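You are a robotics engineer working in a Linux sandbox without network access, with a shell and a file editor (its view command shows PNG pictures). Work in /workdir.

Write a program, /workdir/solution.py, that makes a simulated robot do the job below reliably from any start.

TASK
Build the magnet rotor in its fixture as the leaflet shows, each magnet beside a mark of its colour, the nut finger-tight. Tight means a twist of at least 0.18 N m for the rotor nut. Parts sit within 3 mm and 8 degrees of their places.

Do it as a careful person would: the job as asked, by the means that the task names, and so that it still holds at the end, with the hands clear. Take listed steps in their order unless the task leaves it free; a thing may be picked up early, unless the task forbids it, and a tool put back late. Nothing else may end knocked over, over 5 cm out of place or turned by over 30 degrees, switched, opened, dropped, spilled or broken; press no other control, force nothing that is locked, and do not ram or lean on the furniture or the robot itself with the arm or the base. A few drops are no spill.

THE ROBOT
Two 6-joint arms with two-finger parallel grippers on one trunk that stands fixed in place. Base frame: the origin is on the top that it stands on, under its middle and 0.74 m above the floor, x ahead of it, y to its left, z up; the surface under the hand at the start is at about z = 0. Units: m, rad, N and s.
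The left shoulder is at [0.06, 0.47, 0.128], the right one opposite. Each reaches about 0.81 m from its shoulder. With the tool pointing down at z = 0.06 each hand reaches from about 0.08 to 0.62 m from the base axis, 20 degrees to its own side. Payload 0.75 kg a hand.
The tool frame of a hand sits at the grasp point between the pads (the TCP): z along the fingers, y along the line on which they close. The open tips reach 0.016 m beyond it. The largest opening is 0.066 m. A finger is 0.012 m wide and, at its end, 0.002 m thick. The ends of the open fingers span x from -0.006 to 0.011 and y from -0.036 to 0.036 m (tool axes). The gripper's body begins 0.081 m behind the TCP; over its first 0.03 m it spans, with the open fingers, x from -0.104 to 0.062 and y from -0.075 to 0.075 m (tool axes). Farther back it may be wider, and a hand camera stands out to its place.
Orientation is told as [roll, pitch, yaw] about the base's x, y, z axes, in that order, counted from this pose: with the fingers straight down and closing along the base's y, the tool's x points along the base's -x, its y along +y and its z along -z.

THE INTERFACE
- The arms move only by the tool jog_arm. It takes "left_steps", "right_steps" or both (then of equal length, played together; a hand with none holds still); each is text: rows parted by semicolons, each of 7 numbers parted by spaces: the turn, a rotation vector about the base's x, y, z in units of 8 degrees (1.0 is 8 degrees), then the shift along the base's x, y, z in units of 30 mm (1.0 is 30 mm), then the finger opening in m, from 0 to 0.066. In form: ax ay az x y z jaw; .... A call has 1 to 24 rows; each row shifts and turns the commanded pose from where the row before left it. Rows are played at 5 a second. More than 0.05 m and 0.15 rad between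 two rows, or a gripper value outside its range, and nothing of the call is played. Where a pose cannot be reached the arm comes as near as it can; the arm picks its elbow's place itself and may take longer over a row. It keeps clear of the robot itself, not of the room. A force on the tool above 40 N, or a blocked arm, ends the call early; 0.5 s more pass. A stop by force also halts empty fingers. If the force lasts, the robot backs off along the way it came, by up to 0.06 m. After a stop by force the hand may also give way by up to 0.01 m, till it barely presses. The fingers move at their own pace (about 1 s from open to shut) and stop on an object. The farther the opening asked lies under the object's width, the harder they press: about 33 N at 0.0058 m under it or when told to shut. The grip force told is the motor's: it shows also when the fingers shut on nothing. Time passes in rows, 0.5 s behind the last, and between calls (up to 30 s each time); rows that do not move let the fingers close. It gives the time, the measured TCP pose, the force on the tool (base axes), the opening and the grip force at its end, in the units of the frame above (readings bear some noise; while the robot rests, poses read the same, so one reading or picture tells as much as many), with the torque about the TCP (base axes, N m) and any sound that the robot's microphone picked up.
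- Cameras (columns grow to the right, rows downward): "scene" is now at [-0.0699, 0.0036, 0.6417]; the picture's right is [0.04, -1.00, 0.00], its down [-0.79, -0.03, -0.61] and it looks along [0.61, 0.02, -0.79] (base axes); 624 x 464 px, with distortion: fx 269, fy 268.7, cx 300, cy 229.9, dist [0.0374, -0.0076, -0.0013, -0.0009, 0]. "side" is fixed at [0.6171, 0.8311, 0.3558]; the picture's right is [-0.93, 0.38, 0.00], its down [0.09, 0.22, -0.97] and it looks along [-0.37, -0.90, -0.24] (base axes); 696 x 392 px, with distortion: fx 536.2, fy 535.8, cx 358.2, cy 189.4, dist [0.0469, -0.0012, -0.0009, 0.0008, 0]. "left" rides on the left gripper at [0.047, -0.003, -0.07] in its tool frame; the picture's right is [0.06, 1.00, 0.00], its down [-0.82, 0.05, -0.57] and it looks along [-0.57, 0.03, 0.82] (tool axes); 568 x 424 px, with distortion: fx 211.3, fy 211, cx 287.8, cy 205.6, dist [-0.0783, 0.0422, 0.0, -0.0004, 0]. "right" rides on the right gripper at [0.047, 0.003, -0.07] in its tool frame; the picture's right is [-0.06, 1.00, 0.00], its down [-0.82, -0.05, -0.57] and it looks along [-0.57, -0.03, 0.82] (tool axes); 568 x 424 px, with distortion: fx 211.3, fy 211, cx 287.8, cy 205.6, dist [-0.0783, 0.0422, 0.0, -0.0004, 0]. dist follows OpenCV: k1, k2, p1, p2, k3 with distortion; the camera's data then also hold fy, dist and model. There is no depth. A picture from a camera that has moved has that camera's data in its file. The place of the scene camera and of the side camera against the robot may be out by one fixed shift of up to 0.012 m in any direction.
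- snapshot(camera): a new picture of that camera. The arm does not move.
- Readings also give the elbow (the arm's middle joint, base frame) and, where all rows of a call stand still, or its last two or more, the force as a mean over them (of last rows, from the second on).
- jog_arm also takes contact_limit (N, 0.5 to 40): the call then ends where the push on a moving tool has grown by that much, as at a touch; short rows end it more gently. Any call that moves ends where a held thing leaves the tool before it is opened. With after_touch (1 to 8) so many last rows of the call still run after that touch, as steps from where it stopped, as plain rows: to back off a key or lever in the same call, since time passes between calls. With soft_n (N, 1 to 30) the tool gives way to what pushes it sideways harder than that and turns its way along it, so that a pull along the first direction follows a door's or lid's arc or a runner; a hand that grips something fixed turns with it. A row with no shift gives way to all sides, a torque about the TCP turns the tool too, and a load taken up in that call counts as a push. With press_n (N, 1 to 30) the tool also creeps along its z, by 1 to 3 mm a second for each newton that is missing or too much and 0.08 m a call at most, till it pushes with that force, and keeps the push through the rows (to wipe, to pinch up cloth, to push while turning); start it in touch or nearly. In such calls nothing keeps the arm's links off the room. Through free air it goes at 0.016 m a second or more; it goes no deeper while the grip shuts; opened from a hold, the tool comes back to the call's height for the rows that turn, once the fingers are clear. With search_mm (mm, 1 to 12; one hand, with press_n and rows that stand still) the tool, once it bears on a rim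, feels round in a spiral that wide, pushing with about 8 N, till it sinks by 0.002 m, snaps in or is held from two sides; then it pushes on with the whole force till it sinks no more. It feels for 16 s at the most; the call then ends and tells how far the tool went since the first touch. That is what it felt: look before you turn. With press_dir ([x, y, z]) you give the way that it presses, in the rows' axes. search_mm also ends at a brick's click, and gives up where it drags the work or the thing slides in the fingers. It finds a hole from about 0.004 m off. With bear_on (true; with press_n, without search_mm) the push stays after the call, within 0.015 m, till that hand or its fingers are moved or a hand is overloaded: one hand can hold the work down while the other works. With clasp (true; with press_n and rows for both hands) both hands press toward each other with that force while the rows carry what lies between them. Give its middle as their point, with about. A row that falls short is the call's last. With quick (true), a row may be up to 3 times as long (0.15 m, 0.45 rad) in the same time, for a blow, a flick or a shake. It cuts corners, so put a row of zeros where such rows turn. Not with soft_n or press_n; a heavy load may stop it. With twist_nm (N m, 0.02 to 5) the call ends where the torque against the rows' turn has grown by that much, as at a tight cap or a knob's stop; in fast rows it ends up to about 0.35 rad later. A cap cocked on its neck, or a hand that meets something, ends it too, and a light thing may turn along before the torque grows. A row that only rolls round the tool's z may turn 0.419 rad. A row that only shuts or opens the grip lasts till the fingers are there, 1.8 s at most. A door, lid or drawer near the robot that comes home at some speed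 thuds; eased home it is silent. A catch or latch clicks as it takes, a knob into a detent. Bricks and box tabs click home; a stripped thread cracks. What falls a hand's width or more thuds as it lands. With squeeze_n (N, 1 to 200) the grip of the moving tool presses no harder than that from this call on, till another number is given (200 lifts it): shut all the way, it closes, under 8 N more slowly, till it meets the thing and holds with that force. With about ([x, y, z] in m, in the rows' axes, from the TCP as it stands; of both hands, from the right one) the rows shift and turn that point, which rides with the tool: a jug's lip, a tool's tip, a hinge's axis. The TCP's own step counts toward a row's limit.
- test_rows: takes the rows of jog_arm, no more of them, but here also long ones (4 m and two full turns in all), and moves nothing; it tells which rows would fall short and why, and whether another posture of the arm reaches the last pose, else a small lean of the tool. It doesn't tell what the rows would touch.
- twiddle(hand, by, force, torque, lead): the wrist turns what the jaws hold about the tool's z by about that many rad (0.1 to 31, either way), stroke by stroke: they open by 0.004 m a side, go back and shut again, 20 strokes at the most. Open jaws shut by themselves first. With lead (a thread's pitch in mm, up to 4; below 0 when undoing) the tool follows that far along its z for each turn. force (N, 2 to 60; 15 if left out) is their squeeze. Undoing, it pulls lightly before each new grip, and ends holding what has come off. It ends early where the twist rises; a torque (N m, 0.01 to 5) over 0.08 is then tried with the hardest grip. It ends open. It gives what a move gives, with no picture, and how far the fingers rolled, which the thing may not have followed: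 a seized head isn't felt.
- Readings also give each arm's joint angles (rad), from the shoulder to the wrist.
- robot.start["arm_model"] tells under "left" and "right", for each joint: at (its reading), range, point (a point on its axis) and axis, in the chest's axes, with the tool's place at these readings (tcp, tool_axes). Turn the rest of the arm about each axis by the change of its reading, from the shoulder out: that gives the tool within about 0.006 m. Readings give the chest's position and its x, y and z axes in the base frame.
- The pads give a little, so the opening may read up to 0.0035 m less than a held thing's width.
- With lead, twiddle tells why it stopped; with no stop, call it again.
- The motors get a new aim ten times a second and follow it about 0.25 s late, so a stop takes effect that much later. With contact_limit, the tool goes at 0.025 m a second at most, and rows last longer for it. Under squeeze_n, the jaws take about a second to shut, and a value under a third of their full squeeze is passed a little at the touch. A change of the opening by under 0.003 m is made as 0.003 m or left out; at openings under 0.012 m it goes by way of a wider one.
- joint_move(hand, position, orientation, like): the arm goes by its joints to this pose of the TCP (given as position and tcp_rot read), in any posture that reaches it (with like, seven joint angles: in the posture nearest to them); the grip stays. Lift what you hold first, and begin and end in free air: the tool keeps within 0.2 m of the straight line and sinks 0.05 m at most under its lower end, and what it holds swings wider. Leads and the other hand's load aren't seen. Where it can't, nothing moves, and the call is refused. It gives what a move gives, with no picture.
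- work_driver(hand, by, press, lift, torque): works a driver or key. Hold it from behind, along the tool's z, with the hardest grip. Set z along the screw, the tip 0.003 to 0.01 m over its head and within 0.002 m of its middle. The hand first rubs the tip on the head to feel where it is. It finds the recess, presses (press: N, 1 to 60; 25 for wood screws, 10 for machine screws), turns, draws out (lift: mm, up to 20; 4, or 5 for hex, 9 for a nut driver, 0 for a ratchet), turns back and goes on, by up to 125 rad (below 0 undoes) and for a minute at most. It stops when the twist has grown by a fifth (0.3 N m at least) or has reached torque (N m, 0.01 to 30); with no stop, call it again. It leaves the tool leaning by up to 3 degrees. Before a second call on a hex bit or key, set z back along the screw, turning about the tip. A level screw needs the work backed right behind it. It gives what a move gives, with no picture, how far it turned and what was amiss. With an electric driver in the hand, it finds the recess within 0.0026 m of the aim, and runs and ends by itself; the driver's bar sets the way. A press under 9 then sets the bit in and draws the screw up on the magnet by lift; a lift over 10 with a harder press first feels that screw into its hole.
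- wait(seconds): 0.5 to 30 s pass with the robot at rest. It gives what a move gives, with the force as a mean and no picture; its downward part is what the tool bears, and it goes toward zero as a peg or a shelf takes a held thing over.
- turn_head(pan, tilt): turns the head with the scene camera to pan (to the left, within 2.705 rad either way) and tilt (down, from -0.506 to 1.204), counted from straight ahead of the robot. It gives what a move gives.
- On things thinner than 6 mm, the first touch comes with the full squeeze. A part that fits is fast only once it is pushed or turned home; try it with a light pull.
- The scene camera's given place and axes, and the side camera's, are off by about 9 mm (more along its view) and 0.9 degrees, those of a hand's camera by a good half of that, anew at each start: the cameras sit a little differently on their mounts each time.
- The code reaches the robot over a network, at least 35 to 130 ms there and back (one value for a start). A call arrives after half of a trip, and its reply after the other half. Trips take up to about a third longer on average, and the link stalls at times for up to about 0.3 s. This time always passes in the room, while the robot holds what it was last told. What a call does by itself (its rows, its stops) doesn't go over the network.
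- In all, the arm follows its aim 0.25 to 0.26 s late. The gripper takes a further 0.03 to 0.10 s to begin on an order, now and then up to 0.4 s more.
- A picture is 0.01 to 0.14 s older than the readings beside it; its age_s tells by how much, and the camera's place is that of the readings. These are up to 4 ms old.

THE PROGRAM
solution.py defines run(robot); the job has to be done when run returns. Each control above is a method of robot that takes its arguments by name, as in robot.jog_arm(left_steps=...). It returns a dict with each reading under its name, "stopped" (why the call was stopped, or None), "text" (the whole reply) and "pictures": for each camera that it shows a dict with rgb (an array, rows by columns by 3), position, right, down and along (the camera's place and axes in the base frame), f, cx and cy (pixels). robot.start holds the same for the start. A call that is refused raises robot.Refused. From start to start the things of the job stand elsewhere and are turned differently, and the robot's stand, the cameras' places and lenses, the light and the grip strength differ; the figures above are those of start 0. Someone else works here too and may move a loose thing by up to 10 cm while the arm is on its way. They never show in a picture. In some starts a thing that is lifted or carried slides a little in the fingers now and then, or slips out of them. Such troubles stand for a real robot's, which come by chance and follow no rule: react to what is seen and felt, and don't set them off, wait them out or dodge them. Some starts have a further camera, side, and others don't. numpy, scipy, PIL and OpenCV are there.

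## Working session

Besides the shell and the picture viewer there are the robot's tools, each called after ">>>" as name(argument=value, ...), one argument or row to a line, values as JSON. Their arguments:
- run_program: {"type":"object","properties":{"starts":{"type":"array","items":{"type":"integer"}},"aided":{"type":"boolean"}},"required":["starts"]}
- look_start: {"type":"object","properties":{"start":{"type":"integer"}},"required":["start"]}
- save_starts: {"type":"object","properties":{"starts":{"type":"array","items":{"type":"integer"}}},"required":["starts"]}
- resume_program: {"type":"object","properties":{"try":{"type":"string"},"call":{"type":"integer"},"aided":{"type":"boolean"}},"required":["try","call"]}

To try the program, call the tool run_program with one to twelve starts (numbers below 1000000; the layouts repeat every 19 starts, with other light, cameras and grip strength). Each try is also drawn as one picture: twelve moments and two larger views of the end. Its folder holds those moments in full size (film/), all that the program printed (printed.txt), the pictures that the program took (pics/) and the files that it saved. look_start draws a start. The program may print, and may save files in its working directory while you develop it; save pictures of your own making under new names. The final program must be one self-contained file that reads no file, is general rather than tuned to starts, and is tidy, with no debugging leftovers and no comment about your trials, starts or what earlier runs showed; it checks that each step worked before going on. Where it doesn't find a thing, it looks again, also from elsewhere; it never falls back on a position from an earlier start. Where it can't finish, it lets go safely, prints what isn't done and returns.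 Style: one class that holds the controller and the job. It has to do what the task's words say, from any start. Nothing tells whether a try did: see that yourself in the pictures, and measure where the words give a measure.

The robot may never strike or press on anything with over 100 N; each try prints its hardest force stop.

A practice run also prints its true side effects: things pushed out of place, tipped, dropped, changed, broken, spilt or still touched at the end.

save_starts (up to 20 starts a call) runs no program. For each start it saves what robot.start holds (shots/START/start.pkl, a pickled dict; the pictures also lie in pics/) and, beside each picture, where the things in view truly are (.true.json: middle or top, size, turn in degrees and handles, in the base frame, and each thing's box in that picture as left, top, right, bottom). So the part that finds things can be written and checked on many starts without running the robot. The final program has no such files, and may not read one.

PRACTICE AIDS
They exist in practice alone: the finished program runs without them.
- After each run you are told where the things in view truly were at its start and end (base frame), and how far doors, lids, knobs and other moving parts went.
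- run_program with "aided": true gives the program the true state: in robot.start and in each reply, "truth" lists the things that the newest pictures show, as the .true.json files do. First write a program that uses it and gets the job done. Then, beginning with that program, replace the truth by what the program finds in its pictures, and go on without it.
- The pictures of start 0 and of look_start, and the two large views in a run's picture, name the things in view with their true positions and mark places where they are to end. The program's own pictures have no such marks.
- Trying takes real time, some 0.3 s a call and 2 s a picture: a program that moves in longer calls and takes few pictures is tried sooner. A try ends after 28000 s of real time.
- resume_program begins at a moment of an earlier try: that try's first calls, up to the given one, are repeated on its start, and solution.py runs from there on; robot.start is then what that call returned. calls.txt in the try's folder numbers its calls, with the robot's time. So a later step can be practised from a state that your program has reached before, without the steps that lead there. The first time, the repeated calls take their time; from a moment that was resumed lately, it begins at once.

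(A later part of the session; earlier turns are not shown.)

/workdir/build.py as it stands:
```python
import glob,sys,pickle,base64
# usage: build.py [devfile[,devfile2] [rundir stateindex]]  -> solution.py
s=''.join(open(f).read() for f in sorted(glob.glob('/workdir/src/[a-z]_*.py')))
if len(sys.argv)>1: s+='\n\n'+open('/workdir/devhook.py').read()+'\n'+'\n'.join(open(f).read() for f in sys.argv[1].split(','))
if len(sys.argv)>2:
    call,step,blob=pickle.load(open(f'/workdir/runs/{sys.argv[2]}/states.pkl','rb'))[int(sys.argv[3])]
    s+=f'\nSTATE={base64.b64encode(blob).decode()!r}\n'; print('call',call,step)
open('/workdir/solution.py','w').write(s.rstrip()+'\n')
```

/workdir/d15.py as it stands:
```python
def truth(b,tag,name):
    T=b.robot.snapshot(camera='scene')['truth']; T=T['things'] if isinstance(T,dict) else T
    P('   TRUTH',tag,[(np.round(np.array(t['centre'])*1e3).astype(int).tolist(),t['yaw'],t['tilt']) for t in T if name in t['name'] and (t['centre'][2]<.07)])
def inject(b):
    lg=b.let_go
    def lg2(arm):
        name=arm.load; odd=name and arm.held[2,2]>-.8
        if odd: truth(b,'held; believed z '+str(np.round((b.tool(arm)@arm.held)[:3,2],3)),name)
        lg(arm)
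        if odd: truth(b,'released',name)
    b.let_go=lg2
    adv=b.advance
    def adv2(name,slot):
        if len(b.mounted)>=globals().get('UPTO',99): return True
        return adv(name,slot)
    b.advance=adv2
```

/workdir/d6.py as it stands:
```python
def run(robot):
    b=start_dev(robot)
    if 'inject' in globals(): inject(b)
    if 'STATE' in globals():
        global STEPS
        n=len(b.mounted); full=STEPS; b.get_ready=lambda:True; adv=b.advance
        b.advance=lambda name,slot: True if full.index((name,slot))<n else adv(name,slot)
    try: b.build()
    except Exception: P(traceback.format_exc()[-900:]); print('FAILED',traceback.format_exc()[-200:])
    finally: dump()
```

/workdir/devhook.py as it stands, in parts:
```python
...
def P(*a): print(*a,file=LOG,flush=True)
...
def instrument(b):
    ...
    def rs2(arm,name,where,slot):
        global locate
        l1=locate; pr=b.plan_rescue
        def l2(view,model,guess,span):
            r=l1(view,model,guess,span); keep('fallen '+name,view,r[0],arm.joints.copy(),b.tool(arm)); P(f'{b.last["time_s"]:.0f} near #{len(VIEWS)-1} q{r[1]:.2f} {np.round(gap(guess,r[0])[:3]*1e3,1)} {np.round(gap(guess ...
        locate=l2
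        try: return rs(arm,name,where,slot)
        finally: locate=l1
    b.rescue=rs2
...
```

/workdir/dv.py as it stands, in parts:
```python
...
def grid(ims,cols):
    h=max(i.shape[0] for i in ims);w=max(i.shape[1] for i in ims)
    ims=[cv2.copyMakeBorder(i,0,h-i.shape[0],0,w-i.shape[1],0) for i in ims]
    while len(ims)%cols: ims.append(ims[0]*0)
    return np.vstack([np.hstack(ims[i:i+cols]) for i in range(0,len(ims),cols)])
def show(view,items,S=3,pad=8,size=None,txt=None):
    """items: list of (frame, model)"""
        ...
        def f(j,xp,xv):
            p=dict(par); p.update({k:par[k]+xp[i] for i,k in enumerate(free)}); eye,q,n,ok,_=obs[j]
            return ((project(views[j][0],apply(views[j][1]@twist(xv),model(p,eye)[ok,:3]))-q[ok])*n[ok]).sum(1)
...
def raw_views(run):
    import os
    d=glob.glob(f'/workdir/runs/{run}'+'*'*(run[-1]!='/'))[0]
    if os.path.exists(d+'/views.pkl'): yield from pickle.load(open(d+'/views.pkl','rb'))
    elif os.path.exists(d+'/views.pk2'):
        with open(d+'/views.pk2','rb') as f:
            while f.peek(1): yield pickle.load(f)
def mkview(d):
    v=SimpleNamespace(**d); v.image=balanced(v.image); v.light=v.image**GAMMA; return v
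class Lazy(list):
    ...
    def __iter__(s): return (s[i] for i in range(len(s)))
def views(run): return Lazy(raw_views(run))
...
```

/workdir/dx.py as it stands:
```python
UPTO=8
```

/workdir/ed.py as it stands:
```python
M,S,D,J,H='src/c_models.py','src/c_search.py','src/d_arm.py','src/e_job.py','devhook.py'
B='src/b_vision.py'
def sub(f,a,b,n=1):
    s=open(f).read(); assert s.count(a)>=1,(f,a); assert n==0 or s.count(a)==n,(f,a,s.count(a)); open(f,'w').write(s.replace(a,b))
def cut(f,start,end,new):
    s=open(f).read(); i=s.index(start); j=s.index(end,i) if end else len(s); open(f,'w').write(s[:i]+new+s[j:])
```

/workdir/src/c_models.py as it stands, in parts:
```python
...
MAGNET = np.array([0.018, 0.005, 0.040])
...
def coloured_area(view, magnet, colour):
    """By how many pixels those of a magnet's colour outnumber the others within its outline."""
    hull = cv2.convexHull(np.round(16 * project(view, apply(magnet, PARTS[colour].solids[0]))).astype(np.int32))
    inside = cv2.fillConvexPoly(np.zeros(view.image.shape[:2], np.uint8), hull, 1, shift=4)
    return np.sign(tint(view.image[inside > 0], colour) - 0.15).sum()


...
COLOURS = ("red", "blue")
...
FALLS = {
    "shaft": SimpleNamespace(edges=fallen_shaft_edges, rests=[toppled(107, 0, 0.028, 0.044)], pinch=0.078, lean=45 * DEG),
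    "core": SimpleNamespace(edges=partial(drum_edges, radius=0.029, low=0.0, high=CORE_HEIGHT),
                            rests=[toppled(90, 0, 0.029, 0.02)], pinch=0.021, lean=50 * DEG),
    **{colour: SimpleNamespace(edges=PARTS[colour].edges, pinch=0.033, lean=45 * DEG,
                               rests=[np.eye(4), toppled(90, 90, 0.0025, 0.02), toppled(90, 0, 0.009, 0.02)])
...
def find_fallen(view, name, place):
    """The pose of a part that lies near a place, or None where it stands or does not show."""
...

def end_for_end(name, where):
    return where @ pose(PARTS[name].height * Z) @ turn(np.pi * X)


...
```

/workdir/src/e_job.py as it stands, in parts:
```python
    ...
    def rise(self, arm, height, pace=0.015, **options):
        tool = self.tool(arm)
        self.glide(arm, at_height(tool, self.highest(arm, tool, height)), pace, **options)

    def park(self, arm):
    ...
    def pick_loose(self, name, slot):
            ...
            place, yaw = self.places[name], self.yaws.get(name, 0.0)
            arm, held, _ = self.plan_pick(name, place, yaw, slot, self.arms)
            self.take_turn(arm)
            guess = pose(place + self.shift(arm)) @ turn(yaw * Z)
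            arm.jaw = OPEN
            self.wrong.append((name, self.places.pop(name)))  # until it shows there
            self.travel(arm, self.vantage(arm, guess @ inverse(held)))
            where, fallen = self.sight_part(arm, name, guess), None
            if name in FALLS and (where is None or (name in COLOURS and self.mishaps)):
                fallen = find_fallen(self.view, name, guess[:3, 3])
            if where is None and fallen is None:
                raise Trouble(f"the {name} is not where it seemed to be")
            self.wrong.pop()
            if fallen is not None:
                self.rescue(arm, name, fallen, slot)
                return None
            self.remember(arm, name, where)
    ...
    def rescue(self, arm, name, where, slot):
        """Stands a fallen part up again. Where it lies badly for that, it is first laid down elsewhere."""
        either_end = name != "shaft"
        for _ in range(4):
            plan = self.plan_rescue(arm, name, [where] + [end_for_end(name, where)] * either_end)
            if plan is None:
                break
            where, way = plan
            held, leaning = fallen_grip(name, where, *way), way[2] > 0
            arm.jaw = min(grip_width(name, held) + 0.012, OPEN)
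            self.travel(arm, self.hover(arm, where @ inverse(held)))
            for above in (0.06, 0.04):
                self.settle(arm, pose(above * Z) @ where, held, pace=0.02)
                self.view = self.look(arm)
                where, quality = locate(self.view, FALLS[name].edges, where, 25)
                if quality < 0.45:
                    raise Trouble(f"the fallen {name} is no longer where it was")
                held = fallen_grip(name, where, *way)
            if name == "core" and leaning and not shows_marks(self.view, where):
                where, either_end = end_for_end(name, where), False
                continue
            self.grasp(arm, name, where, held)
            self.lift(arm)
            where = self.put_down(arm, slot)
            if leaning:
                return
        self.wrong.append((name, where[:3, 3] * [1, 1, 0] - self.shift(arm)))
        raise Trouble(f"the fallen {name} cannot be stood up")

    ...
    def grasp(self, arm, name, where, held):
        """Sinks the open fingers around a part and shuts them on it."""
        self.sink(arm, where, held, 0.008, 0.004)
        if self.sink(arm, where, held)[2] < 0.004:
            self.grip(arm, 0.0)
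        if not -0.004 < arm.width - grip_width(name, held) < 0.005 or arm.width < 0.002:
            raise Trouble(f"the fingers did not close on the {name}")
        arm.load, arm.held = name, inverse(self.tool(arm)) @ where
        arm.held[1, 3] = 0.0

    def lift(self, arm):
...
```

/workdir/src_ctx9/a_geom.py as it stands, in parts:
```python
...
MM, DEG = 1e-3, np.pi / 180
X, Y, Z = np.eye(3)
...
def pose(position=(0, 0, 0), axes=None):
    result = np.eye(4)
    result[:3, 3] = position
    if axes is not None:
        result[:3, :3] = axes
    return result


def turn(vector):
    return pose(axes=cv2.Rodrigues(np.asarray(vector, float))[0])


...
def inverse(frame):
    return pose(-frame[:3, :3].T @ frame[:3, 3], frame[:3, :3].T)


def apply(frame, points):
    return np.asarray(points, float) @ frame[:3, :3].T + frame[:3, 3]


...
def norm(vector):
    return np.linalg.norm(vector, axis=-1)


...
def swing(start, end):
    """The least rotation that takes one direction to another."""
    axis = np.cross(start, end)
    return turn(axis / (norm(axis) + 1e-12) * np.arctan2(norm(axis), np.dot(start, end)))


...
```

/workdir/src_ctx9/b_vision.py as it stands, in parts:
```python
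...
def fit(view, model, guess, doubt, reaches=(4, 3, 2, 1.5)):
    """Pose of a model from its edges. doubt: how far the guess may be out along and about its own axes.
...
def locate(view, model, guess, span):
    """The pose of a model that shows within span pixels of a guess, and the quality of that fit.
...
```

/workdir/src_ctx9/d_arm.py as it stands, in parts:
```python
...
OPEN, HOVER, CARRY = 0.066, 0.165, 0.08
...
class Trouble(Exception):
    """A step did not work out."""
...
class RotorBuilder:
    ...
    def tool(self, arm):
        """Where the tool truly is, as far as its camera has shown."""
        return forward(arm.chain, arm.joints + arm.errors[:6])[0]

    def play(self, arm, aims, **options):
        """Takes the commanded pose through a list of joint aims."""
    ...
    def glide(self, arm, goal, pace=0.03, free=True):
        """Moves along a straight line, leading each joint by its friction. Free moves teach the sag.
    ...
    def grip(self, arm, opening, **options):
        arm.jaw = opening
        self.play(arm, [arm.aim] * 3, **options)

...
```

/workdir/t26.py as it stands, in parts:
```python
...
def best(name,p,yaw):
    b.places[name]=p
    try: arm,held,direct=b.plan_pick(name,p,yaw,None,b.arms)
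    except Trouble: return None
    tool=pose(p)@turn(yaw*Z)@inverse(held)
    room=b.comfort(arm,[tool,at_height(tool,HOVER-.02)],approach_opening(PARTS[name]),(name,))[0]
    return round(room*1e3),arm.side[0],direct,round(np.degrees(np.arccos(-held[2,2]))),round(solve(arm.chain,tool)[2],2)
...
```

```bash
cd /workdir && grep -vE "sink|core_edges|held #" runs/048_start96/log.txt | cut -c1-220 | tail -50
```

```text
===== blue 0 [0]
374 survey fixture[162  46] tray[ 126 -165] stand[144 218] ring[288  96] nut[112 -60]
374 plan_pick blue right direct=True lean 0
381 sight #0 r tray_edges q0.97 [-1.4 -3.2 -0.5] [ 0.4 -0.1  0.5]
385 sight #1 r magnet_edgesblue0.016 q1.00 [ 2.1  1.9 -2.2] [-1.5  0.  -0.9]
387 sight #2 r magnet_edgesblue0.016 q0.91 [ 0.3 -0.3 -1.5] [-0.2  0.1  1.3]
===== blue 0 [1]
427 sight_fitted blue h 0.0
===== blue 2 [2]
427 plan_pick blue right direct=True lean 0
433 travel miss [ 0.9 -0.9  5.8]
433 sight #9 r tray_edges q0.99 [1.5 7.7 0.9] [-0.6 -0.1  0.2]
436 sight #10 r magnet_edgesblue0.016 q0.94 [ 4.1 -2.4 -7.3] [-0.1 -0.1  0.1]
438 sight #11 r magnet_edgesblue0.016 q0.97 [ 2.8  0.7 -5. ] [ 1.4 -0.1  0. ]
   jump [-0.4  0.2 -0.5  0.6  1.1 -0.9] now [-0.6  0.4 -0.7  1.3  0.1 -0.3] [163.  51.]
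----- blue 2 [3]
492 sight_fitted blue h 2.0
===== blue 4 [4]
509 survey fixture[162  46] tray[ 126 -161] stand[144 218] ring[288  96] nut[112 -60] blue[ 130 -134]
509 plan_pick blue right direct=True lean 0
516 sight #18 r magnet_edgesblue q0.82 [-0.4 -1.  -7.4] [-0.3  1.3  1.3]
516 plan_pick blue right direct=True lean 0
523 sight #19 r magnet_edgesblue q0.85 NONE [ 127.6 -126.9  -23.6] [ 9.9 -7.6 99.1]
523 find_fallen #20 blue [ 165. -133.    5.] z[-1.    0.05 -0.04] y[-0.04  0.01  1.  ]
547 near #21 q0.80 [-0.4  1.5  3.4] [-1.2 -0.3  2.2] z[-1.    0.01 -0.04] floor 3.6 lean 0 j[ 1.33  0.1   1.98 -0.01  1.07 -0.17]
549 near #22 q0.77 [ 0.2 -0.1  1.1] [-3.  -0.1 -0.1] z[-1.    0.01 -0.04] floor 4.2 lean 0 j[ 1.33  0.12  2.01 -0.01  1.01 -0.2 ]
562 grasp w38.7
   TRUTH held; believed z [ 0.473 -0.88  -0.052] [([271, 23, 3], -149.0, 90)]
   TRUTH released [([270, 21, 3], 13.0, 90)]
590 put_down {'ring': array([288.,  96.]), 'nut': array([112., -60.]), 'blue': array([271.,  18.])}
597 near #26 q0.87 [-8.5 20.7 -2.4] [-2.6  0.4  0.3] z[ 0.48 -0.88 -0.02] floor -0.9 lean 45 j[ 0.86  0.46  1.63  0.92  0.97 -1.71]
598 near #27 q1.00 [-1.7  3.2 -1.9] [-4.3 -2.7  0.1] z[ 0.48 -0.88  0.07] floor -2.2 lean 45 j[ 0.9   0.52  1.61  0.94  0.92 -1.71]
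612 grasp w17.0
   TRUTH held; believed z [ 0.    -0.013  1.   ] [([280, 4, 20], -66.0, 175)]
   TRUTH released [([280, 2, 20], -66.0, 179)]
645 put_down {'ring': array([288.,  96.]), 'nut': array([112., -60.]), 'blue': array([281.,   2.])}
645 plan_pick blue left direct=True lean 0
664 sight #31 l magnet_edgesblue q0.90 [ 0.6  0.2 -2.2] [ 0.1 -0.1  1.8]
664 plan_pick blue left direct=True lean 0
672 sight #32 l magnet_edgesblue0.0 q0.83 [-0.3 -0.3  2.4] [ 1.4 -1.7 -2.7]
673 sight #33 l magnet_edgesblue0.0 q0.93 [-0.1 -0.   3.2] [-0.1 -1.8 -1.7]
   jump [ 0.1  0.7 -1.2 -0.2  1.2 -0.2] now [-0.1 -0.1  0.3  1.7  0.7  1.6] [155.  49.]
----- blue 4 [5]
714 sight_fitted blue h 2.0
```

```bash
cd /workdir && python - <<'E'
from ed import *
sub(J,"        arm.held[1, 3] = 0.0\n","        arm.held[1, 3] = held[1, 3]\n")
sub(M,'''def end_for_end(name, where):''','''def refind_fallen(view, name, guess):
    """A lying part's pose and its quality. A magnet is too small to show its slope, and is taken to lie level."""
    seen, quality = locate(view, FALLS[name].edges, guess, 25)
    if name in COLOURS:
        middle, up = pose(apply(seen, MAGNET * Z / 2)), max(*seen[:3, :2].T, *-seen[:3, :2].T, key=Z.dot)
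        level = middle @ swing(up, Z) @ inverse(middle) @ seen
        seen = fit(view, FALLS[name].edges, level, [0.005] * 3 + [0.006] * 3, (3, 2, 1.5))[0]
    return seen, quality


def end_for_end(name, where):''')
sub(J,"locate(self.view, FALLS[name].edges, where, 25)","refind_fallen(self.view, name, where)")
sub(J,"if name in FALLS and (where is None or (name in COLOURS and self.mishaps)):","if name in COLOURS or (name in FALLS and where is None):")
s=open(H).read()
s=s.replace("""        global locate
        l1=locate; pr=b.plan_rescue
        def l2(view,model,guess,span):
            r=l1(view,model,guess,span);""","""        global refind_fallen
        l1=refind_fallen
        def l2(view,name,guess):
            r=l1(view,name,guess);""").replace("        locate=l2\n","        refind_fallen=l2\n").replace("finally: locate=l1","finally: refind_fallen=l1")
open(H,'w').write(s)
E
cat > t60.py <<'E'
from dv import *
import os,time,sys
n=0
for d in sorted(glob.glob('runs/04[3-6]_*'))[int(sys.argv[1])::2]:
    r=os.path.basename(d); out=[]
    for i,(tag,v,fr) in enumerate(raw_views(r+'/')):
        if tag in('magnet_edgesred','magnet_edgesblue') and i%2==0:
            c=tag[12:]; v=mkview(v); place=fr[0][:3,3]*[1,1,0]; fall=FALLS[c]; best=[]
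            for rest in fall.rests:
                fits=[locate(v,fall.edges,pose(place)@turn(a*DEG*Z)@rest,45) for a in range(0,180,15)]
                best.append(max([(int(coloured_area(v,s,c)),round(q,2)) for s,q in fits if q>.6],default=(0,0)))
            out.append(f'{i}{c[0]}:'+'/'.join(f'{a}' for a,q in best)+('!!' if best[0][0]<=max(best[1][0],best[2][0]) else ''))
    if out: print(r,*out,flush=True)
E
(timeout 550 python t60.py 0 > v/o0.txt &  timeout 550 python t60.py 1 > v/o1.txt; wait); cat v/o0.txt v/o1.txt
```

```text
043_start64 36r:160/-676/62
044_start69 54r:160/0/74 84b:144/0/54 118b:134/0/56
044_start71 66r:203/0/0 112b:169/0/66 142b:166/0/74
044_start75 60r:170/0/68
045_start78 52r:164/0/66
045_start84 78r:175/0/0 108b:151/0/47 146b:156/0/45
046_start88 66r:150/0/0 100b:115/0/-19 134b:105/0/0
046_start90 70r:156/0/70 104b:93/0/-14 142b:123/0/0
046_start94 50r:154/0/0
043_start57 88r:179/0/0
043_start59 54r:160/0/81
043_start65 80r:166/0/0 98b:167/0/56 112b:157/0/0 130b:158/0/49
044_start60 48r:173/0/55 106b:120/0/-6
045_start79 52r:174/0/73 122b:148/0/0
045_start83 38r:161/0/60 104b:146/0/0
045_start85 44r:160/0/51
046_start91 86b:130/0/215!! 88b:149/0/188!! 92b:127/0/155!! 96b:145/0/217!!
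046_start95 80r:140/0/-10
```

```bash
cd /workdir && cat > d16.py <<'E'
inject0=inject
def inject(b):
    inject0(b)
    rng=np.random.default_rng(int(abs(b.arms[0].read[0,3])*1e5)+SEED); todo=list(DROPS); tr=b.travel
    def tr2(arm,goal,*a):
        if arm.load in todo and arm.held[2,2]<-.8:
            name=arm.load; todo.remove(name); t=b.tool(arm)
            b.rise(arm,t[2,3]+max(goal[2,3]-t[2,3],0)*rng.uniform(.4,1)); t=b.tool(arm); f=rng.uniform(0,.5)*(t[2,3]>goal[2,3]-.03)
            v=rng.normal(size=3)*[1,1,0]; v*=rng.uniform(*TILT)*DEG/norm(v)
            try: b.glide(arm,pose(t[:3,3]+f*(goal-t)[:3,3]*[1,1,0])@turn(v)@pose(axes=t[:3,:3]))
            except Trouble: pass
            P('   DROP',name,np.round((b.tool(arm)@arm.held)[:3,3]*1e3)); b.grip(arm,OPEN); arm.load=None; b.robot.wait(seconds=1.5); b.park(arm); truth(b,'dropped',name)
            raise Trouble('test drop')
        return tr(arm,goal,*a)
    b.travel=tr2
E
echo "SEED=1; TILT=(3,22); DROPS=['shaft','core','red','blue','ring','nut']" > dx.py; python build.py d6.py,d15.py,d16.py,dx.py
cat > sr.sh <<'E'
for d in runs/$1_*$2; do echo "## $d"; grep -E 'DROP|TRUTH|!!!!!|find_fallen.*z|Error|grasp|near #' $d/log.txt | grep -v "test drop" | sed 's/'"'"'fp2'"'"', //; s/'"'"'adv2'"'"', //; s/'"'"'advance'"'"', //; s/, '"'"'g'"'"'//g; s/; the commanded pose is now the measured one//; s/ (the readings are from after the stop)//; s/, .glide., .play.//; s/ was stopped: stopped in//; s/ ([a-z]* hand)//; s/ j\[.*//; s/(\[[0-9, -]*, 26\], -90.0, 0),* *//g; s/near \(#[0-9]* q[0-9.]*\).*floor/\1 floor/; s/   TRUTH //; s/^[0-9]* //' | tr -d "'" | tr -s ' ' | tr '\n' ';' | sed 's/; DROP/\n DROP/g' | cut -c1-${3:-900}; echo; tail -1 $d/printed.txt; done
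E
```

```text
(no output)
```

>>> run_program(
  starts=[77,78,81,82],
  aided=true,
)

```text
start 77: the program ran to its end; ended at 618 s after 405 calls; force stops 0; side effects: none; picture: runs/049_start77/film.png
truly, at the start (base frame, m): collared shaft middle [0.179, 0.198, 0.066], turned -153.0 degrees; rotor core middle [-0.075, 0.245, 0.02], turned 172.0 degrees; red magnet middle [0.099, -0.116, 0.026], turned -90.0 degrees; blue magnet middle [0.151, -0.116, 0.026], turned -90.0 degrees; red magnet middle [0.099, -0.16, 0.026], turned -90.0 degrees; blue magnet middle [0.151, -0.16, 0.026], turned -90.0 degrees; red magnet middle [0.099, -0.204, 0.026], turned -90.0 degrees; blue magnet middle [0.151, -0.204, 0.026], turned -90.0 degrees; balance ring middle [0.29, 0.099, 0.005], turned -122.0 degrees; rotor nut middle [0.109, -0.056, 0.006], turned -108.0 degrees; leaflet middle [0.501, -0.051, 0.133], turned -99.0 degrees
truly, at the end (base frame, m): collared shaft middle [0.16, 0.05, 0.07], turned -89.0 degrees; rotor core middle [0.099, 0.187, 0.024], turned 175.0 degrees; red magnet middle [0.099, -0.116, 0.026], turned -90.0 degrees; blue magnet middle [0.151, -0.116, 0.026], turned -90.0 degrees; red magnet middle [0.099, -0.16, 0.026], turned -90.0 degrees; blue magnet middle [0.151, -0.16, 0.026], turned -90.0 degrees; red magnet middle [0.099, -0.204, 0.026], turned -90.0 degrees; blue magnet middle [0.151, -0.204, 0.026], turned -90.0 degrees; balance ring middle [0.29, 0.099, 0.005], turned -122.0 degrees; rotor nut middle [0.109, -0.056, 0.006], turned -108.0 degrees
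Trouble: test drop
Trouble: test drop
Trouble: the core is no longer where it was
Trouble: the core is no longer where it was
Trouble: the core is no longer where it was
Trouble: the core is no longer where it was
Trouble: the core is no longer where it was
Trouble: the core is no longer where it was
Trouble: the core is no longer where it was
Trouble: the core is no longer where it was
Trouble: the core is no longer where it was
Trouble: the core is no longer where it was
Trouble: the core is no longer where it was
Not done: fitting the core, red magnet, red magnet, red magnet, blue magnet, blue magnet, blue magnet, ring, nut.

start 78: the program ran to its end; ended at 1923 s after 1342 calls; force stops 0; side effects: none; picture: runs/049_start78/film.png
truly, at the start (base frame, m): collared shaft middle [0.227, 0.152, 0.06], turned 60.0 degrees; rotor core middle [0.244, 0.243, 0.02], turned -19.0 degrees; red magnet middle [0.049, -0.166, 0.026], turned -90.0 degrees; blue magnet middle [0.101, -0.166, 0.026], turned -90.0 degrees; red magnet middle [0.049, -0.21, 0.026], turned -90.0 degrees; blue magnet middle [0.101, -0.21, 0.026], turned -90.0 degrees; red magnet middle [0.049, -0.254, 0.026], turned -90.0 degrees; blue magnet middle [0.101, -0.254, 0.026], turned -90.0 degrees; balance ring middle [0.252, -0.007, 0.005], turned -12.0 degrees; rotor nut middle [0.227, -0.234, 0.006], turned -161.0 degrees; leaflet middle [0.44, -0.059, 0.133], turned -82.0 degrees
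truly, at the end (base frame, m): collared shaft middle [0.11, 0.0, 0.07], turned -91.0 degrees; rotor core middle [0.11, 0.0, 0.078], turned -90.0 degrees; red magnet middle [0.121, 0.018, 0.078], turned -120.0 degrees; blue magnet middle [0.131, 0.0, 0.078], turned 0.0 degrees; red magnet middle [0.089, 0.0, 0.078], turned 0.0 degrees; blue magnet middle [0.1, 0.018, 0.078], turned -60.0 degrees; red magnet middle [0.12, -0.019, 0.078], turned 120.0 degrees; blue magnet middle [0.1, -0.018, 0.078], turned -120.0 degrees; balance ring middle [0.11, -0.001, 0.103], turned -29.0 degrees; rotor nut middle [0.11, 0.0, 0.113], turned -106.0 degrees; leaflet middle [0.44, -0.059, 0.133], turned -82.0 degrees
Trouble: test drop
Trouble: test drop
Trouble: test drop
Trouble: test drop
Trouble: the ring is no longer where it was
Trouble: test drop
Trouble: test drop
The rotor is built and its nut is tight.

start 81: the program ran to its end; ended at 1849 s after 1291 calls; force stops 0; side effects: none; picture: runs/049_start81/film.png
truly, at the start (base frame, m): collared shaft middle [0.149, -0.102, 0.06], turned -114.0 degrees; rotor core middle [0.052, 0.253, 0.02], turned -87.0 degrees; red magnet middle [0.149, -0.216, 0.026], turned -90.0 degrees; blue magnet middle [0.201, -0.216, 0.026], turned -90.0 degrees; red magnet middle [0.149, -0.26, 0.026], turned -90.0 degrees; blue magnet middle [0.201, -0.26, 0.026], turned -90.0 degrees; red magnet middle [0.149, -0.304, 0.026], turned -90.0 degrees; blue magnet middle [0.201, -0.304, 0.026], turned -90.0 degrees; balance ring middle [0.178, 0.284, 0.005], turned 105.0 degrees; rotor nut middle [0.3, -0.098, 0.006], turned 67.0 degrees
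truly, at the end (base frame, m): collared shaft middle [0.21, -0.05, 0.07], turned -90.0 degrees; rotor core middle [0.21, -0.05, 0.078], turned -89.0 degrees; red magnet middle [0.22, -0.031, 0.078], turned -119.0 degrees; blue magnet middle [0.231, -0.05, 0.078], turned 0.0 degrees; red magnet middle [0.189, -0.05, 0.078], turned 0.0 degrees; blue magnet middle [0.199, -0.032, 0.078], turned -59.0 degrees; red magnet middle [0.221, -0.068, 0.078], turned -59.0 degrees; blue magnet middle [0.2, -0.068, 0.078], turned 61.0 degrees; balance ring middle [0.21, -0.05, 0.103], turned -132.0 degrees; rotor nut middle [0.21, -0.05, 0.113], turned 176.0 degrees; leaflet middle [0.482, -0.087, 0.133], turned -74.0 degrees
Trouble: test drop
Trouble: the shaft is not where it seemed to be
Trouble: the core cannot be mounted as it is held
Trouble: test drop
Trouble: there is no free spot for the core
Trouble: there is no free spot for the core
Trouble: test drop
Trouble: test drop
Trouble: test drop
Trouble: test drop
Trouble: the nut is no longer where it was
The rotor is built and its nut is tight.

start 82: the program ran to its end; ended at 492 s after 168 calls; force stops 0; side effects: none; picture: runs/049_start82/film.png
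truly, at the start (base frame, m): collared shaft middle [0.404, 0.146, 0.06], turned 32.0 degrees; rotor core middle [0.417, -0.032, 0.02], turned -18.0 degrees; red magnet middle [0.249, -0.166, 0.026], turned -90.0 degrees; blue magnet middle [0.301, -0.166, 0.026], turned -90.0 degrees; red magnet middle [0.249, -0.21, 0.026], turned -90.0 degrees; blue magnet middle [0.301, -0.21, 0.026], turned -90.0 degrees; red magnet middle [0.249, -0.254, 0.026], turned -90.0 degrees; blue magnet middle [0.301, -0.254, 0.026], turned -90.0 degrees; balance ring middle [0.359, 0.395, 0.005], turned 118.0 degrees; rotor nut middle [0.48, -0.234, 0.006], turned -174.0 degrees; leaflet middle [0.621, 0.08, 0.133], turned -92.0 degrees
truly, at the end (base frame, m): collared shaft middle [0.42, 0.318, 0.023], turned -117.0 degrees; rotor core middle [0.417, -0.032, 0.02], turned -18.0 degrees; red magnet middle [0.249, -0.166, 0.026], turned -90.0 degrees; blue magnet middle [0.301, -0.166, 0.026], turned -90.0 degrees; red magnet middle [0.249, -0.21, 0.026], turned -90.0 degrees; blue magnet middle [0.301, -0.21, 0.026], turned -90.0 degrees; red magnet middle [0.249, -0.254, 0.026], turned -90.0 degrees; blue magnet middle [0.301, -0.254, 0.026], turned -90.0 degrees; balance ring middle [0.359, 0.395, 0.005], turned 118.0 degrees; rotor nut middle [0.48, -0.234, 0.006], turned -174.0 degrees
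Trouble: test drop
Trouble: the shaft is not where it seemed to be
Trouble: the shaft is not where it seemed to be
Trouble: the shaft is not where it seemed to be
Trouble: the shaft is not where it seemed to be
Trouble: the left arm was stopped: it came too near the robot's body
Trouble: it found no way there; nothing moved
Trouble: the shaft is not where it seemed to be
Trouble: the shaft is not where it seemed to be
Trouble: the shaft is not where it seemed to be
Trouble: the shaft is not where it seemed to be
Trouble: the shaft is not where it seemed to be
Not done: fitting the shaft, core, red magnet, red magnet, red magnet, blue magnet, blue magnet, blue magnet, ring, nut.
```

```bash
cd /workdir && sh sr.sh 049
```

```text
## runs/049_start77
 DROP shaft [172. 164. 54.];dropped [([175, 164, 60], -155.0, 0)]
 DROP core [ 38. 158. 122.];dropped [([99, 187, 24], 175.0, 8)];!!!!! the core is no longer where it was [fetch, pick_loose];!!!!! the core is no longer where it was [fetch, pick_loose];!!!!! the core is no longer where it was [fetch, pick_loose];!!!!! the core is no longer where it was [fetch, pick_loose];!!!!! the core is no longer where it was [fetch, pick_loose];!!!!! the core is no longer where it was [fetch, pick_loose];!!!!! the core is no longer where it was [fetch, pick_loose];!!!!! the core is no longer where it was [fetch, pick_loose];!!!!! the core is no longer where it was [fetch, pick_loose];!!!!! the core is no longer where it was [fetch, pick_loose];!!!!! the core is no longer where it was [fetch, pick_loose];

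Not done: fitting the core, red magnet, red magnet, red magnet, blue magnet, blue magnet, blue magnet, ring, nut.
## runs/049_start78
 DROP shaft [176. 108. 52.];dropped [([259, 17, 25], 34.0, 103)];find_fallen #21 shaft [223. 71. 32.] z[ 0.57 -0.79 -0.23] y[0.82 0.58 0.02];#22 q0.66 floor -5.3 lean 0;#23 q0.61 floor -4.3 lean 0;grasp w15.2;held; believed z [ 0.544 -0.812 -0.21 ] [([303, -355, 23], 32.0, 107)];released [([303, -354, 23], 34.0, 107)];#27 q0.61 floor -7.7 lean 45;#28 q0.67 floor -5.3 lean 45;grasp w15.2;held; believed z [ 0.003 -0.006 1. ] [([219, -128, 60], -174.0, 1)];released [([218, -130, 60], -174.0, 0)]
 DROP core [247. 252. 84.];dropped [([221, 260, 20], -6.0, 0)]
 DROP red [ 79. -69. 105.];dropped [([190, -72, 9], -88.0, 90), ];find_fallen #83 red [159. -65. 1.] z[1. 0.06 0.01] y[-0.06 1. -0.01];#84 q0.83 floor 1.7 lean 45;#85 q0.92 floor 1.4 lean 45;grasp w3.8;held; believed z [ 0.004 -0.002 1. ] [([198, -133, 20], 19.0, 179), ];released []
 DROP blue [ 101. -159. 102.];dropped [([-84, -191, 3], -152.0, 90), ];find_fallen #141 blue [-107. -194. -2.] z[ 0.87 0.49 -0. ] y[ 0.01 -0. 1. ];#142 q1.00 floor -0.7 lean 45;#143 q1.00 floor 0.0 lean 45;grasp w16.8;held; believed z [ 0.006 -0.009 1. ] [([198, -107, 20], -30.0, 1), ];released [([197, -108, 20], -30.0, 0), ];!!!!! the ring is no longer where it was [fetch, pick_loose]
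 DROP ring [176. -30. 122.];dropped [([194, -50, 5], -31.0, 0)]
 DROP nut [ 171. -123. 140.];dropped [([165, -162, 6], -179.0, 180)];

The rotor is built and its nut is tight.
## runs/049_start81
 DROP shaft [128. -89. 67.];dropped [([290, -297, 23], -118.0, 107)];!!!!! the shaft is not where it seemed to be [fetch, pick_loose];find_fallen #23 shaft [ 309. -351. 34.] z[-0.38 0.87 -0.31] y[-0.91 -0.41 -0.03];#24 q0.58 floor -8.7 lean 0;#25 q0.51 floor -8.8 lean 0;grasp w17.8;held; believed z [ 0.471 -0.827 -0.305] [([350, -281, 23], 68.0, 107)];released [([353, -280, 23], 107.0, 107)];#29 q0.79 floor -8.2 lean 45;#30 q0.80 floor -8.9 lean 45;grasp w17.8;held; believed z [-0. -0.021 1. ] [([64, -115, 60], 69.0, 0)];released [([65, -118, 60], 69.0, 0)];!!!!! the core cannot be mounted as it is held [mount]
 DROP core [ 64. 198. 153.];dropped [([85, 190, 29], -118.0, 90)];find_fallen #63 core [ 98. 179. 27.] z[-0.89 0.46 -0.02] y[-0.46 -0.89 0. ];#64 q0.78 floor 0.6 lean 50;#65 q0.81 floor 0.7 lean 50;#66 q0.96 floor 1.0 lean 50;#67 q0.92 floor 0.8 lean 50;grasp w57.4;!!!!! there is no free spot for the core [fetch, pick_loose, rs2, rescue, put_down, plan_spot];!!!!! there is no free spot for the core [free_hands, put_down, plan_spot];held; believed z [-0.003 0.005 1. ] [([104, 39, 20], 179.0, 0)];released [([104, 40, 20], 179.0, 0)]
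 DROP red [ 169. -132. 92.];dropped [([115, -132, 9], -90.0, 90), ];find_fallen #85 red [ 96. -134. 0.] z[1. 0.02 0. ] y[-0.02 1. -0.05];#86 q0.85 floor 2.5 lean 45;#87 q0.90 floor 2.9 lean 45;grasp w3.8;held; believed z [-0. -0.011 1. ] [([108, -139, 20], 104.0, 1), ];released [([108, -143, 20], 104.0, 0), ]
 DROP blue [ 219. -187. 96.];dropped [([234, -200, 5], 174.0, 90), ];find_fallen #132 blue [ 233. -218. -1.] z[0.08 1. 0. ] y[ 0.01 -0. 1. ];#133 q0.65 floor -2.6 lean 0;#134 q0.60 floor -3.8 lean 0;grasp w38.6;held; believed z [ 0.824 -0.567 -0.003] [([87, -115, 5], 55.0, 90), ];released [([86, -120, 3], 54.0, 90), ];#138 q0.98 floor -3.0 lean 45;#139 q0.93 floor -2.4 lean 45;grasp w16.8;held; believed z [-0.006 -0.005 1. ] [([106, -137, 20], 24.0, 180), ];released []
 DROP ring [166. 284. 102.];dropped [([173, 284, 5], 106.0, 0)]
 DROP nut [ 293. -100. 81.];dropped [([276, -103, 6], 129.0, 180)];!!!!! the nut is no longer where it was [fetch, pick_loose];

The rotor is built and its nut is tight.
## runs/049_start82
 DROP shaft [404. 131. 45.];dropped [([420, 318, 23], -117.0, 107)];!!!!! the shaft is not where it seemed to be [fetch, pick_loose];!!!!! the shaft is not where it seemed to be [fetch, pick_loose];!!!!! the shaft is not where it seemed to be [fetch, pick_loose];!!!!! the shaft is not where it seemed to be [fetch, pick_loose];!!!!! the left arm was stopped: it came too near the robots body [fetch, pick_loose, tr2, travel];!!!!! the shaft is not where it seemed to be [fetch, pick_loose];!!!!! the shaft is not where it seemed to be [fetch, pick_loose];!!!!! the shaft is not where it seemed to be [fetch, pick_loose];!!!!! the shaft is not where it seemed to be [fetch, pick_loose];!!!!! the shaft is not where it seemed to be [fetch, pick_loose];

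Not done: fitting the shaft, core, red magnet, red magnet, red magnet, blue magnet, blue magnet, blue magnet, ring, nut.
```

```bash
cd /workdir && sed -n '/DROP core/,$p' runs/049_start77/log.txt | head -18 | cut -c1-170; sed -n '/DROP/,$p' runs/049_start82/log.txt | grep -E "survey|sight|fallen" | head -12 | cut -c1-170; grep -B8 "cannot be mounted" runs/049_start81/log.txt | cut -c1-170; grep -B5 -A3 "no longer" runs/049_start81/log.txt runs/049_start78/log.txt -h | cut -c1-150
python - <<'E'
from dv import *
ims=[]
for r,i in (('049_start77',-1),('049_start82',None)):
    V=views(r)
    if i is None:
        idx=[k for k,(t,_,_) in enumerate(list.__iter__(V)) if t.startswith('fallen')][:2]
    else: idx=[len(V)-3,len(V)-1]
    for k in idx:
        t,v,fr=V[k]; ims.append(v.image[...,::-1].astype(np.uint8))
cv2.imwrite('v/a.png',grid(ims,2))
E
```

```text
   DROP core [ 38. 158. 122.]
   TEXT 217.2 heard: thud
   TRUTH dropped [([99, 187, 24], 175.0, 8)]
!!!!! test drop ['fp2', 'advance', 'mount', 'tr2']
===== core None [4]
232 survey fixture[156  52] tray[ 120 -160] stand[138 226] core[ 90 192] ring[282 102] nut[102 -54]
232 plan_pick core left direct=True lean 0
   jump [ 0.  -0.  -0.   7.3 -0.2  0. ] now [-0.3 -0.1  0.3  8.9  0.3  0.6] [157.  49.]
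242 sight #46 l core_edges q1.00 [  7.3 -40.2   3.5] [-2.1 -0.   3.1]
242 plan_pick core left direct=True lean 0
245 sight #47 l core_edges q1.00 [ 4.4 -3.4  2.4] [-0.3 -0.2  0.1]
245 plan_pick core left direct=True lean 0
250 sight #48 l core_edges q0.10 NONE [ 50.5 177.3  -1.9] [ -0.8  -0.1 -94.6]
!!!!! the core is no longer where it was ['fp2', 'advance', 'fetch', 'pick_loose']
===== core None [5]
266 survey fixture[156  52] tray[ 120 -160] stand[138 226] core[ 90 192] ring[282 102] nut[102 -54]
266 plan_pick core left direct=True lean 0
   jump [ 0.   0.8  0.5 -0.1 -0.2 -0. ] now [-0.3  0.5  0.7  9.4 -0.5  0.6] [157.  49.]
94 survey fixture[318  -6] tray[ 282 -220] stand[308 174] shaft[336 380] core[430 -36] ring[364 404] nut[ 494 -242]
99 sight #18 l shaft_edges q0.26 NONE [324.3 394.  -30.1] [ 0.6 -0.6 -0. ]
99 find_fallen #19 shaft None
131 survey fixture[318  -6] tray[ 282 -220] stand[308 174] shaft[448 322] core[430 -36] ring[364 404] nut[ 494 -242]
138 sight #20 l shaft_edges q0.38 NONE [413.2 311.3  -1.2] [-0.3 -3.6 -0. ]
138 find_fallen #21 shaft None
168 survey fixture[318  -6] tray[ 282 -220] stand[308 174] shaft[336 380] core[430 -36] ring[364 404] nut[ 494 -242]
173 sight #22 l shaft_edges q0.26 NONE [335.4 398.6 -29.1] [ 1.6 -0.3  0. ]
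173 find_fallen #23 shaft None
204 survey fixture[318  -6] tray[ 282 -220] stand[308 174] shaft[268 152] core[430 -36] ring[364 404] nut[ 494 -242]
211 sight #24 l shaft_edges q0.35 NONE [271.  165.3 -10.7] [ 1.9 -0.4 -0. ]
211 find_fallen #25 shaft None
413 sight #58 l core_edges q0.94 [0.1 0.  1.4] [-0.  -0.1 -0.3]
413 plan_pick core left direct=True lean 0
415 travel miss [-1.6  0.8  5.6]
418 sight #59 l core_edges q1.00 [-0.5  1.2 -0. ] [-0.   0.  -0.1]
420 sight #60 l core_edges q1.00 [0.2 0.2 0. ] [-0.1  0.   0. ]
425 sink None (-0.4,-1.6,25.9|5) (0.6,0.5,21.2|5) (0.6,0.4,17.9|4) (0.8,-0.2,13.7|5) (0.1,-1.1,10.4|5) (-0.0,-0.5,7.4|5) F5 e2.49
429 sink None (-0.0,-0.5,7.4|5) (0.3,-0.3,5.5|5) (0.2,0.1,3.4|5) (0.2,-0.1,1.4|4) (-0.5,0.7,0.1|4) F4 e2.51
432 held #61 core q0.98 w57.3 [1.2 0.3 0. ] [-0.1 -0.1 -0.2]
!!!!! the core cannot be mounted as it is held ['fp2', 'advance', 'mount']
1519 plan_pick nut right direct=False lean 32
1529 travel miss [-1.7 -3.   5.5]
   jump [ 0.  -0.8 -0.6  0.4  0.4  0.6] now [ 0.1  0.5 -0.7  0.5  1.3  0.1] [209. -48.]
1532 sight #201 r nut_edges q0.57 [-10.5   7.5  -2.6] [ 1.4 -1.7 -0.6]
1535 sight #202 r nut_edges q0.49 NONE [243.7 -94.2  -3.3] [1.  1.7 8.4]
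!!!!! the nut is no longer where it was ['fp2', 'advance', 'fetch', 'pick_loose']
===== nut None [29]
1548 survey fixture[206 -54] tray[ 173 -263] stand[194 114] nut[ 266 -104]
1548 plan_pick nut right direct=False lean 32
--
1353 plan_pick ring right direct=True lean 0
1361 sight #183 r ring_edges q0.90 [ 4.7 -2.3 -1.5] [ 1.5 -0.7 -0. ]
1361 plan_pick ring right direct=True lean 0
1362 travel miss [-1.4 -0.6  4.9]
1365 sight #184 r ring_edges q0.00 NONE [248.   -1.1  -1.5] [ 0. -0. -0.]
!!!!! the ring is no longer where it was ['fp2', 'advance', 'fetch', 'pick_loose']
===== ring None [21]
1375 travel miss [1.3 0.6 5.3]
1377 survey fixture[112 -12] tray[  80 -222] stand[ 98 156] ring[210 -60] nut[ 226 -242]
```

View /workdir/v/a.png

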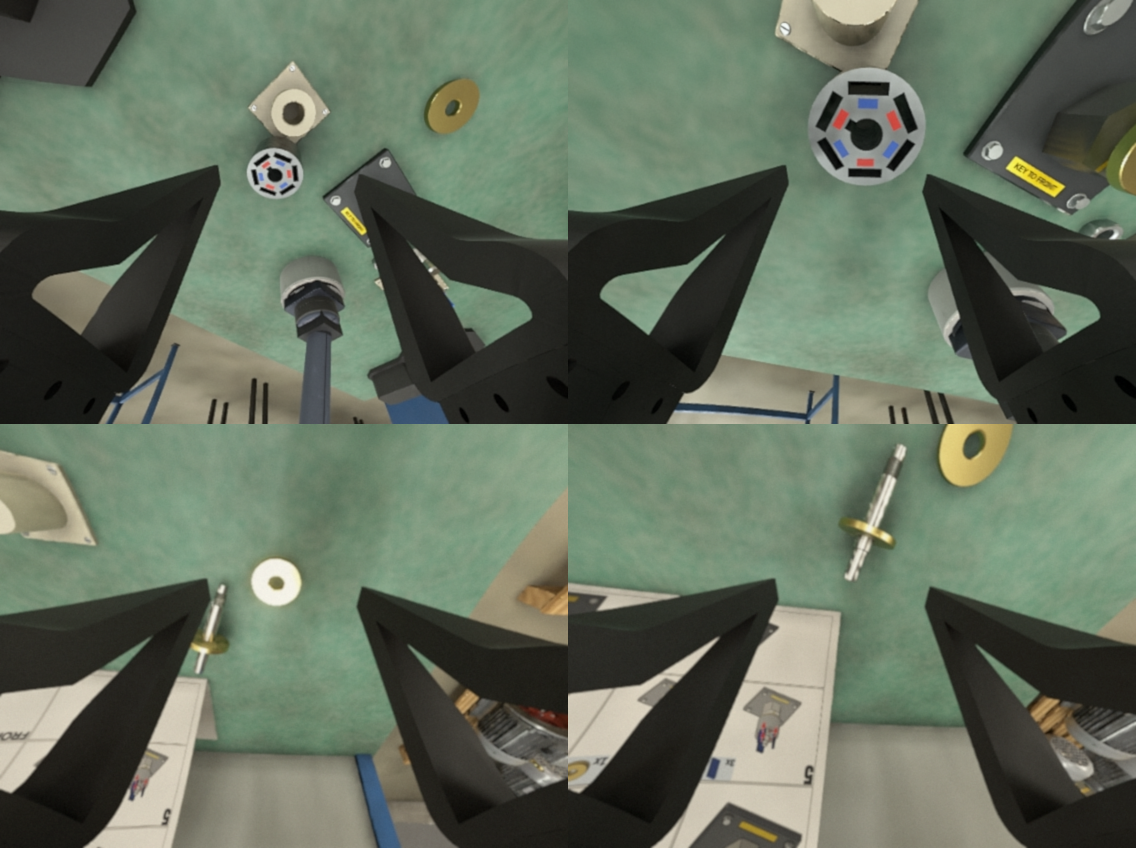

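```bash
cd /workdir && cat > t61.py <<'E'
from dv import *
C=[('049_start82',21,(.43,.32)),('049_start78',21,None),('049_start78',22,None),('049_start78',28,None),('049_start81',23,None),('049_start81',24,None),('049_start81',25,None),('049_start81',30,None)]
ims=[]
for r,i,xy in C:
    t,v,fr=views(r)[i]; f=FALLS['shaft']
    if xy: 
        R=[locate(v,f.edges,pose([*xy,0])@turn(a*DEG*Z)@f.rests[0],45) for a in range(0,360,15)]; print(np.round([q for _,q in R],2)); s,q=max(R,key=lambda x:x[1])
    else: s,q=locate(v,f.edges,fr[0],10)
    ims.append(show(v,[(s,f.edges)],5,10,440,f'{q:.2f}'))
cv2.imwrite('v/a.png',grid(ims,4))
E
python t61.py
```

```text
[0.24 0.24 0.25 0.23 0.22 0.24 0.22 0.21 0.23 0.23 0.32 0.62 0.26 0.2  0.22 0.25 0.24 0.32 0.28 0.23 0.18 0.21 0.29 0.41]
```

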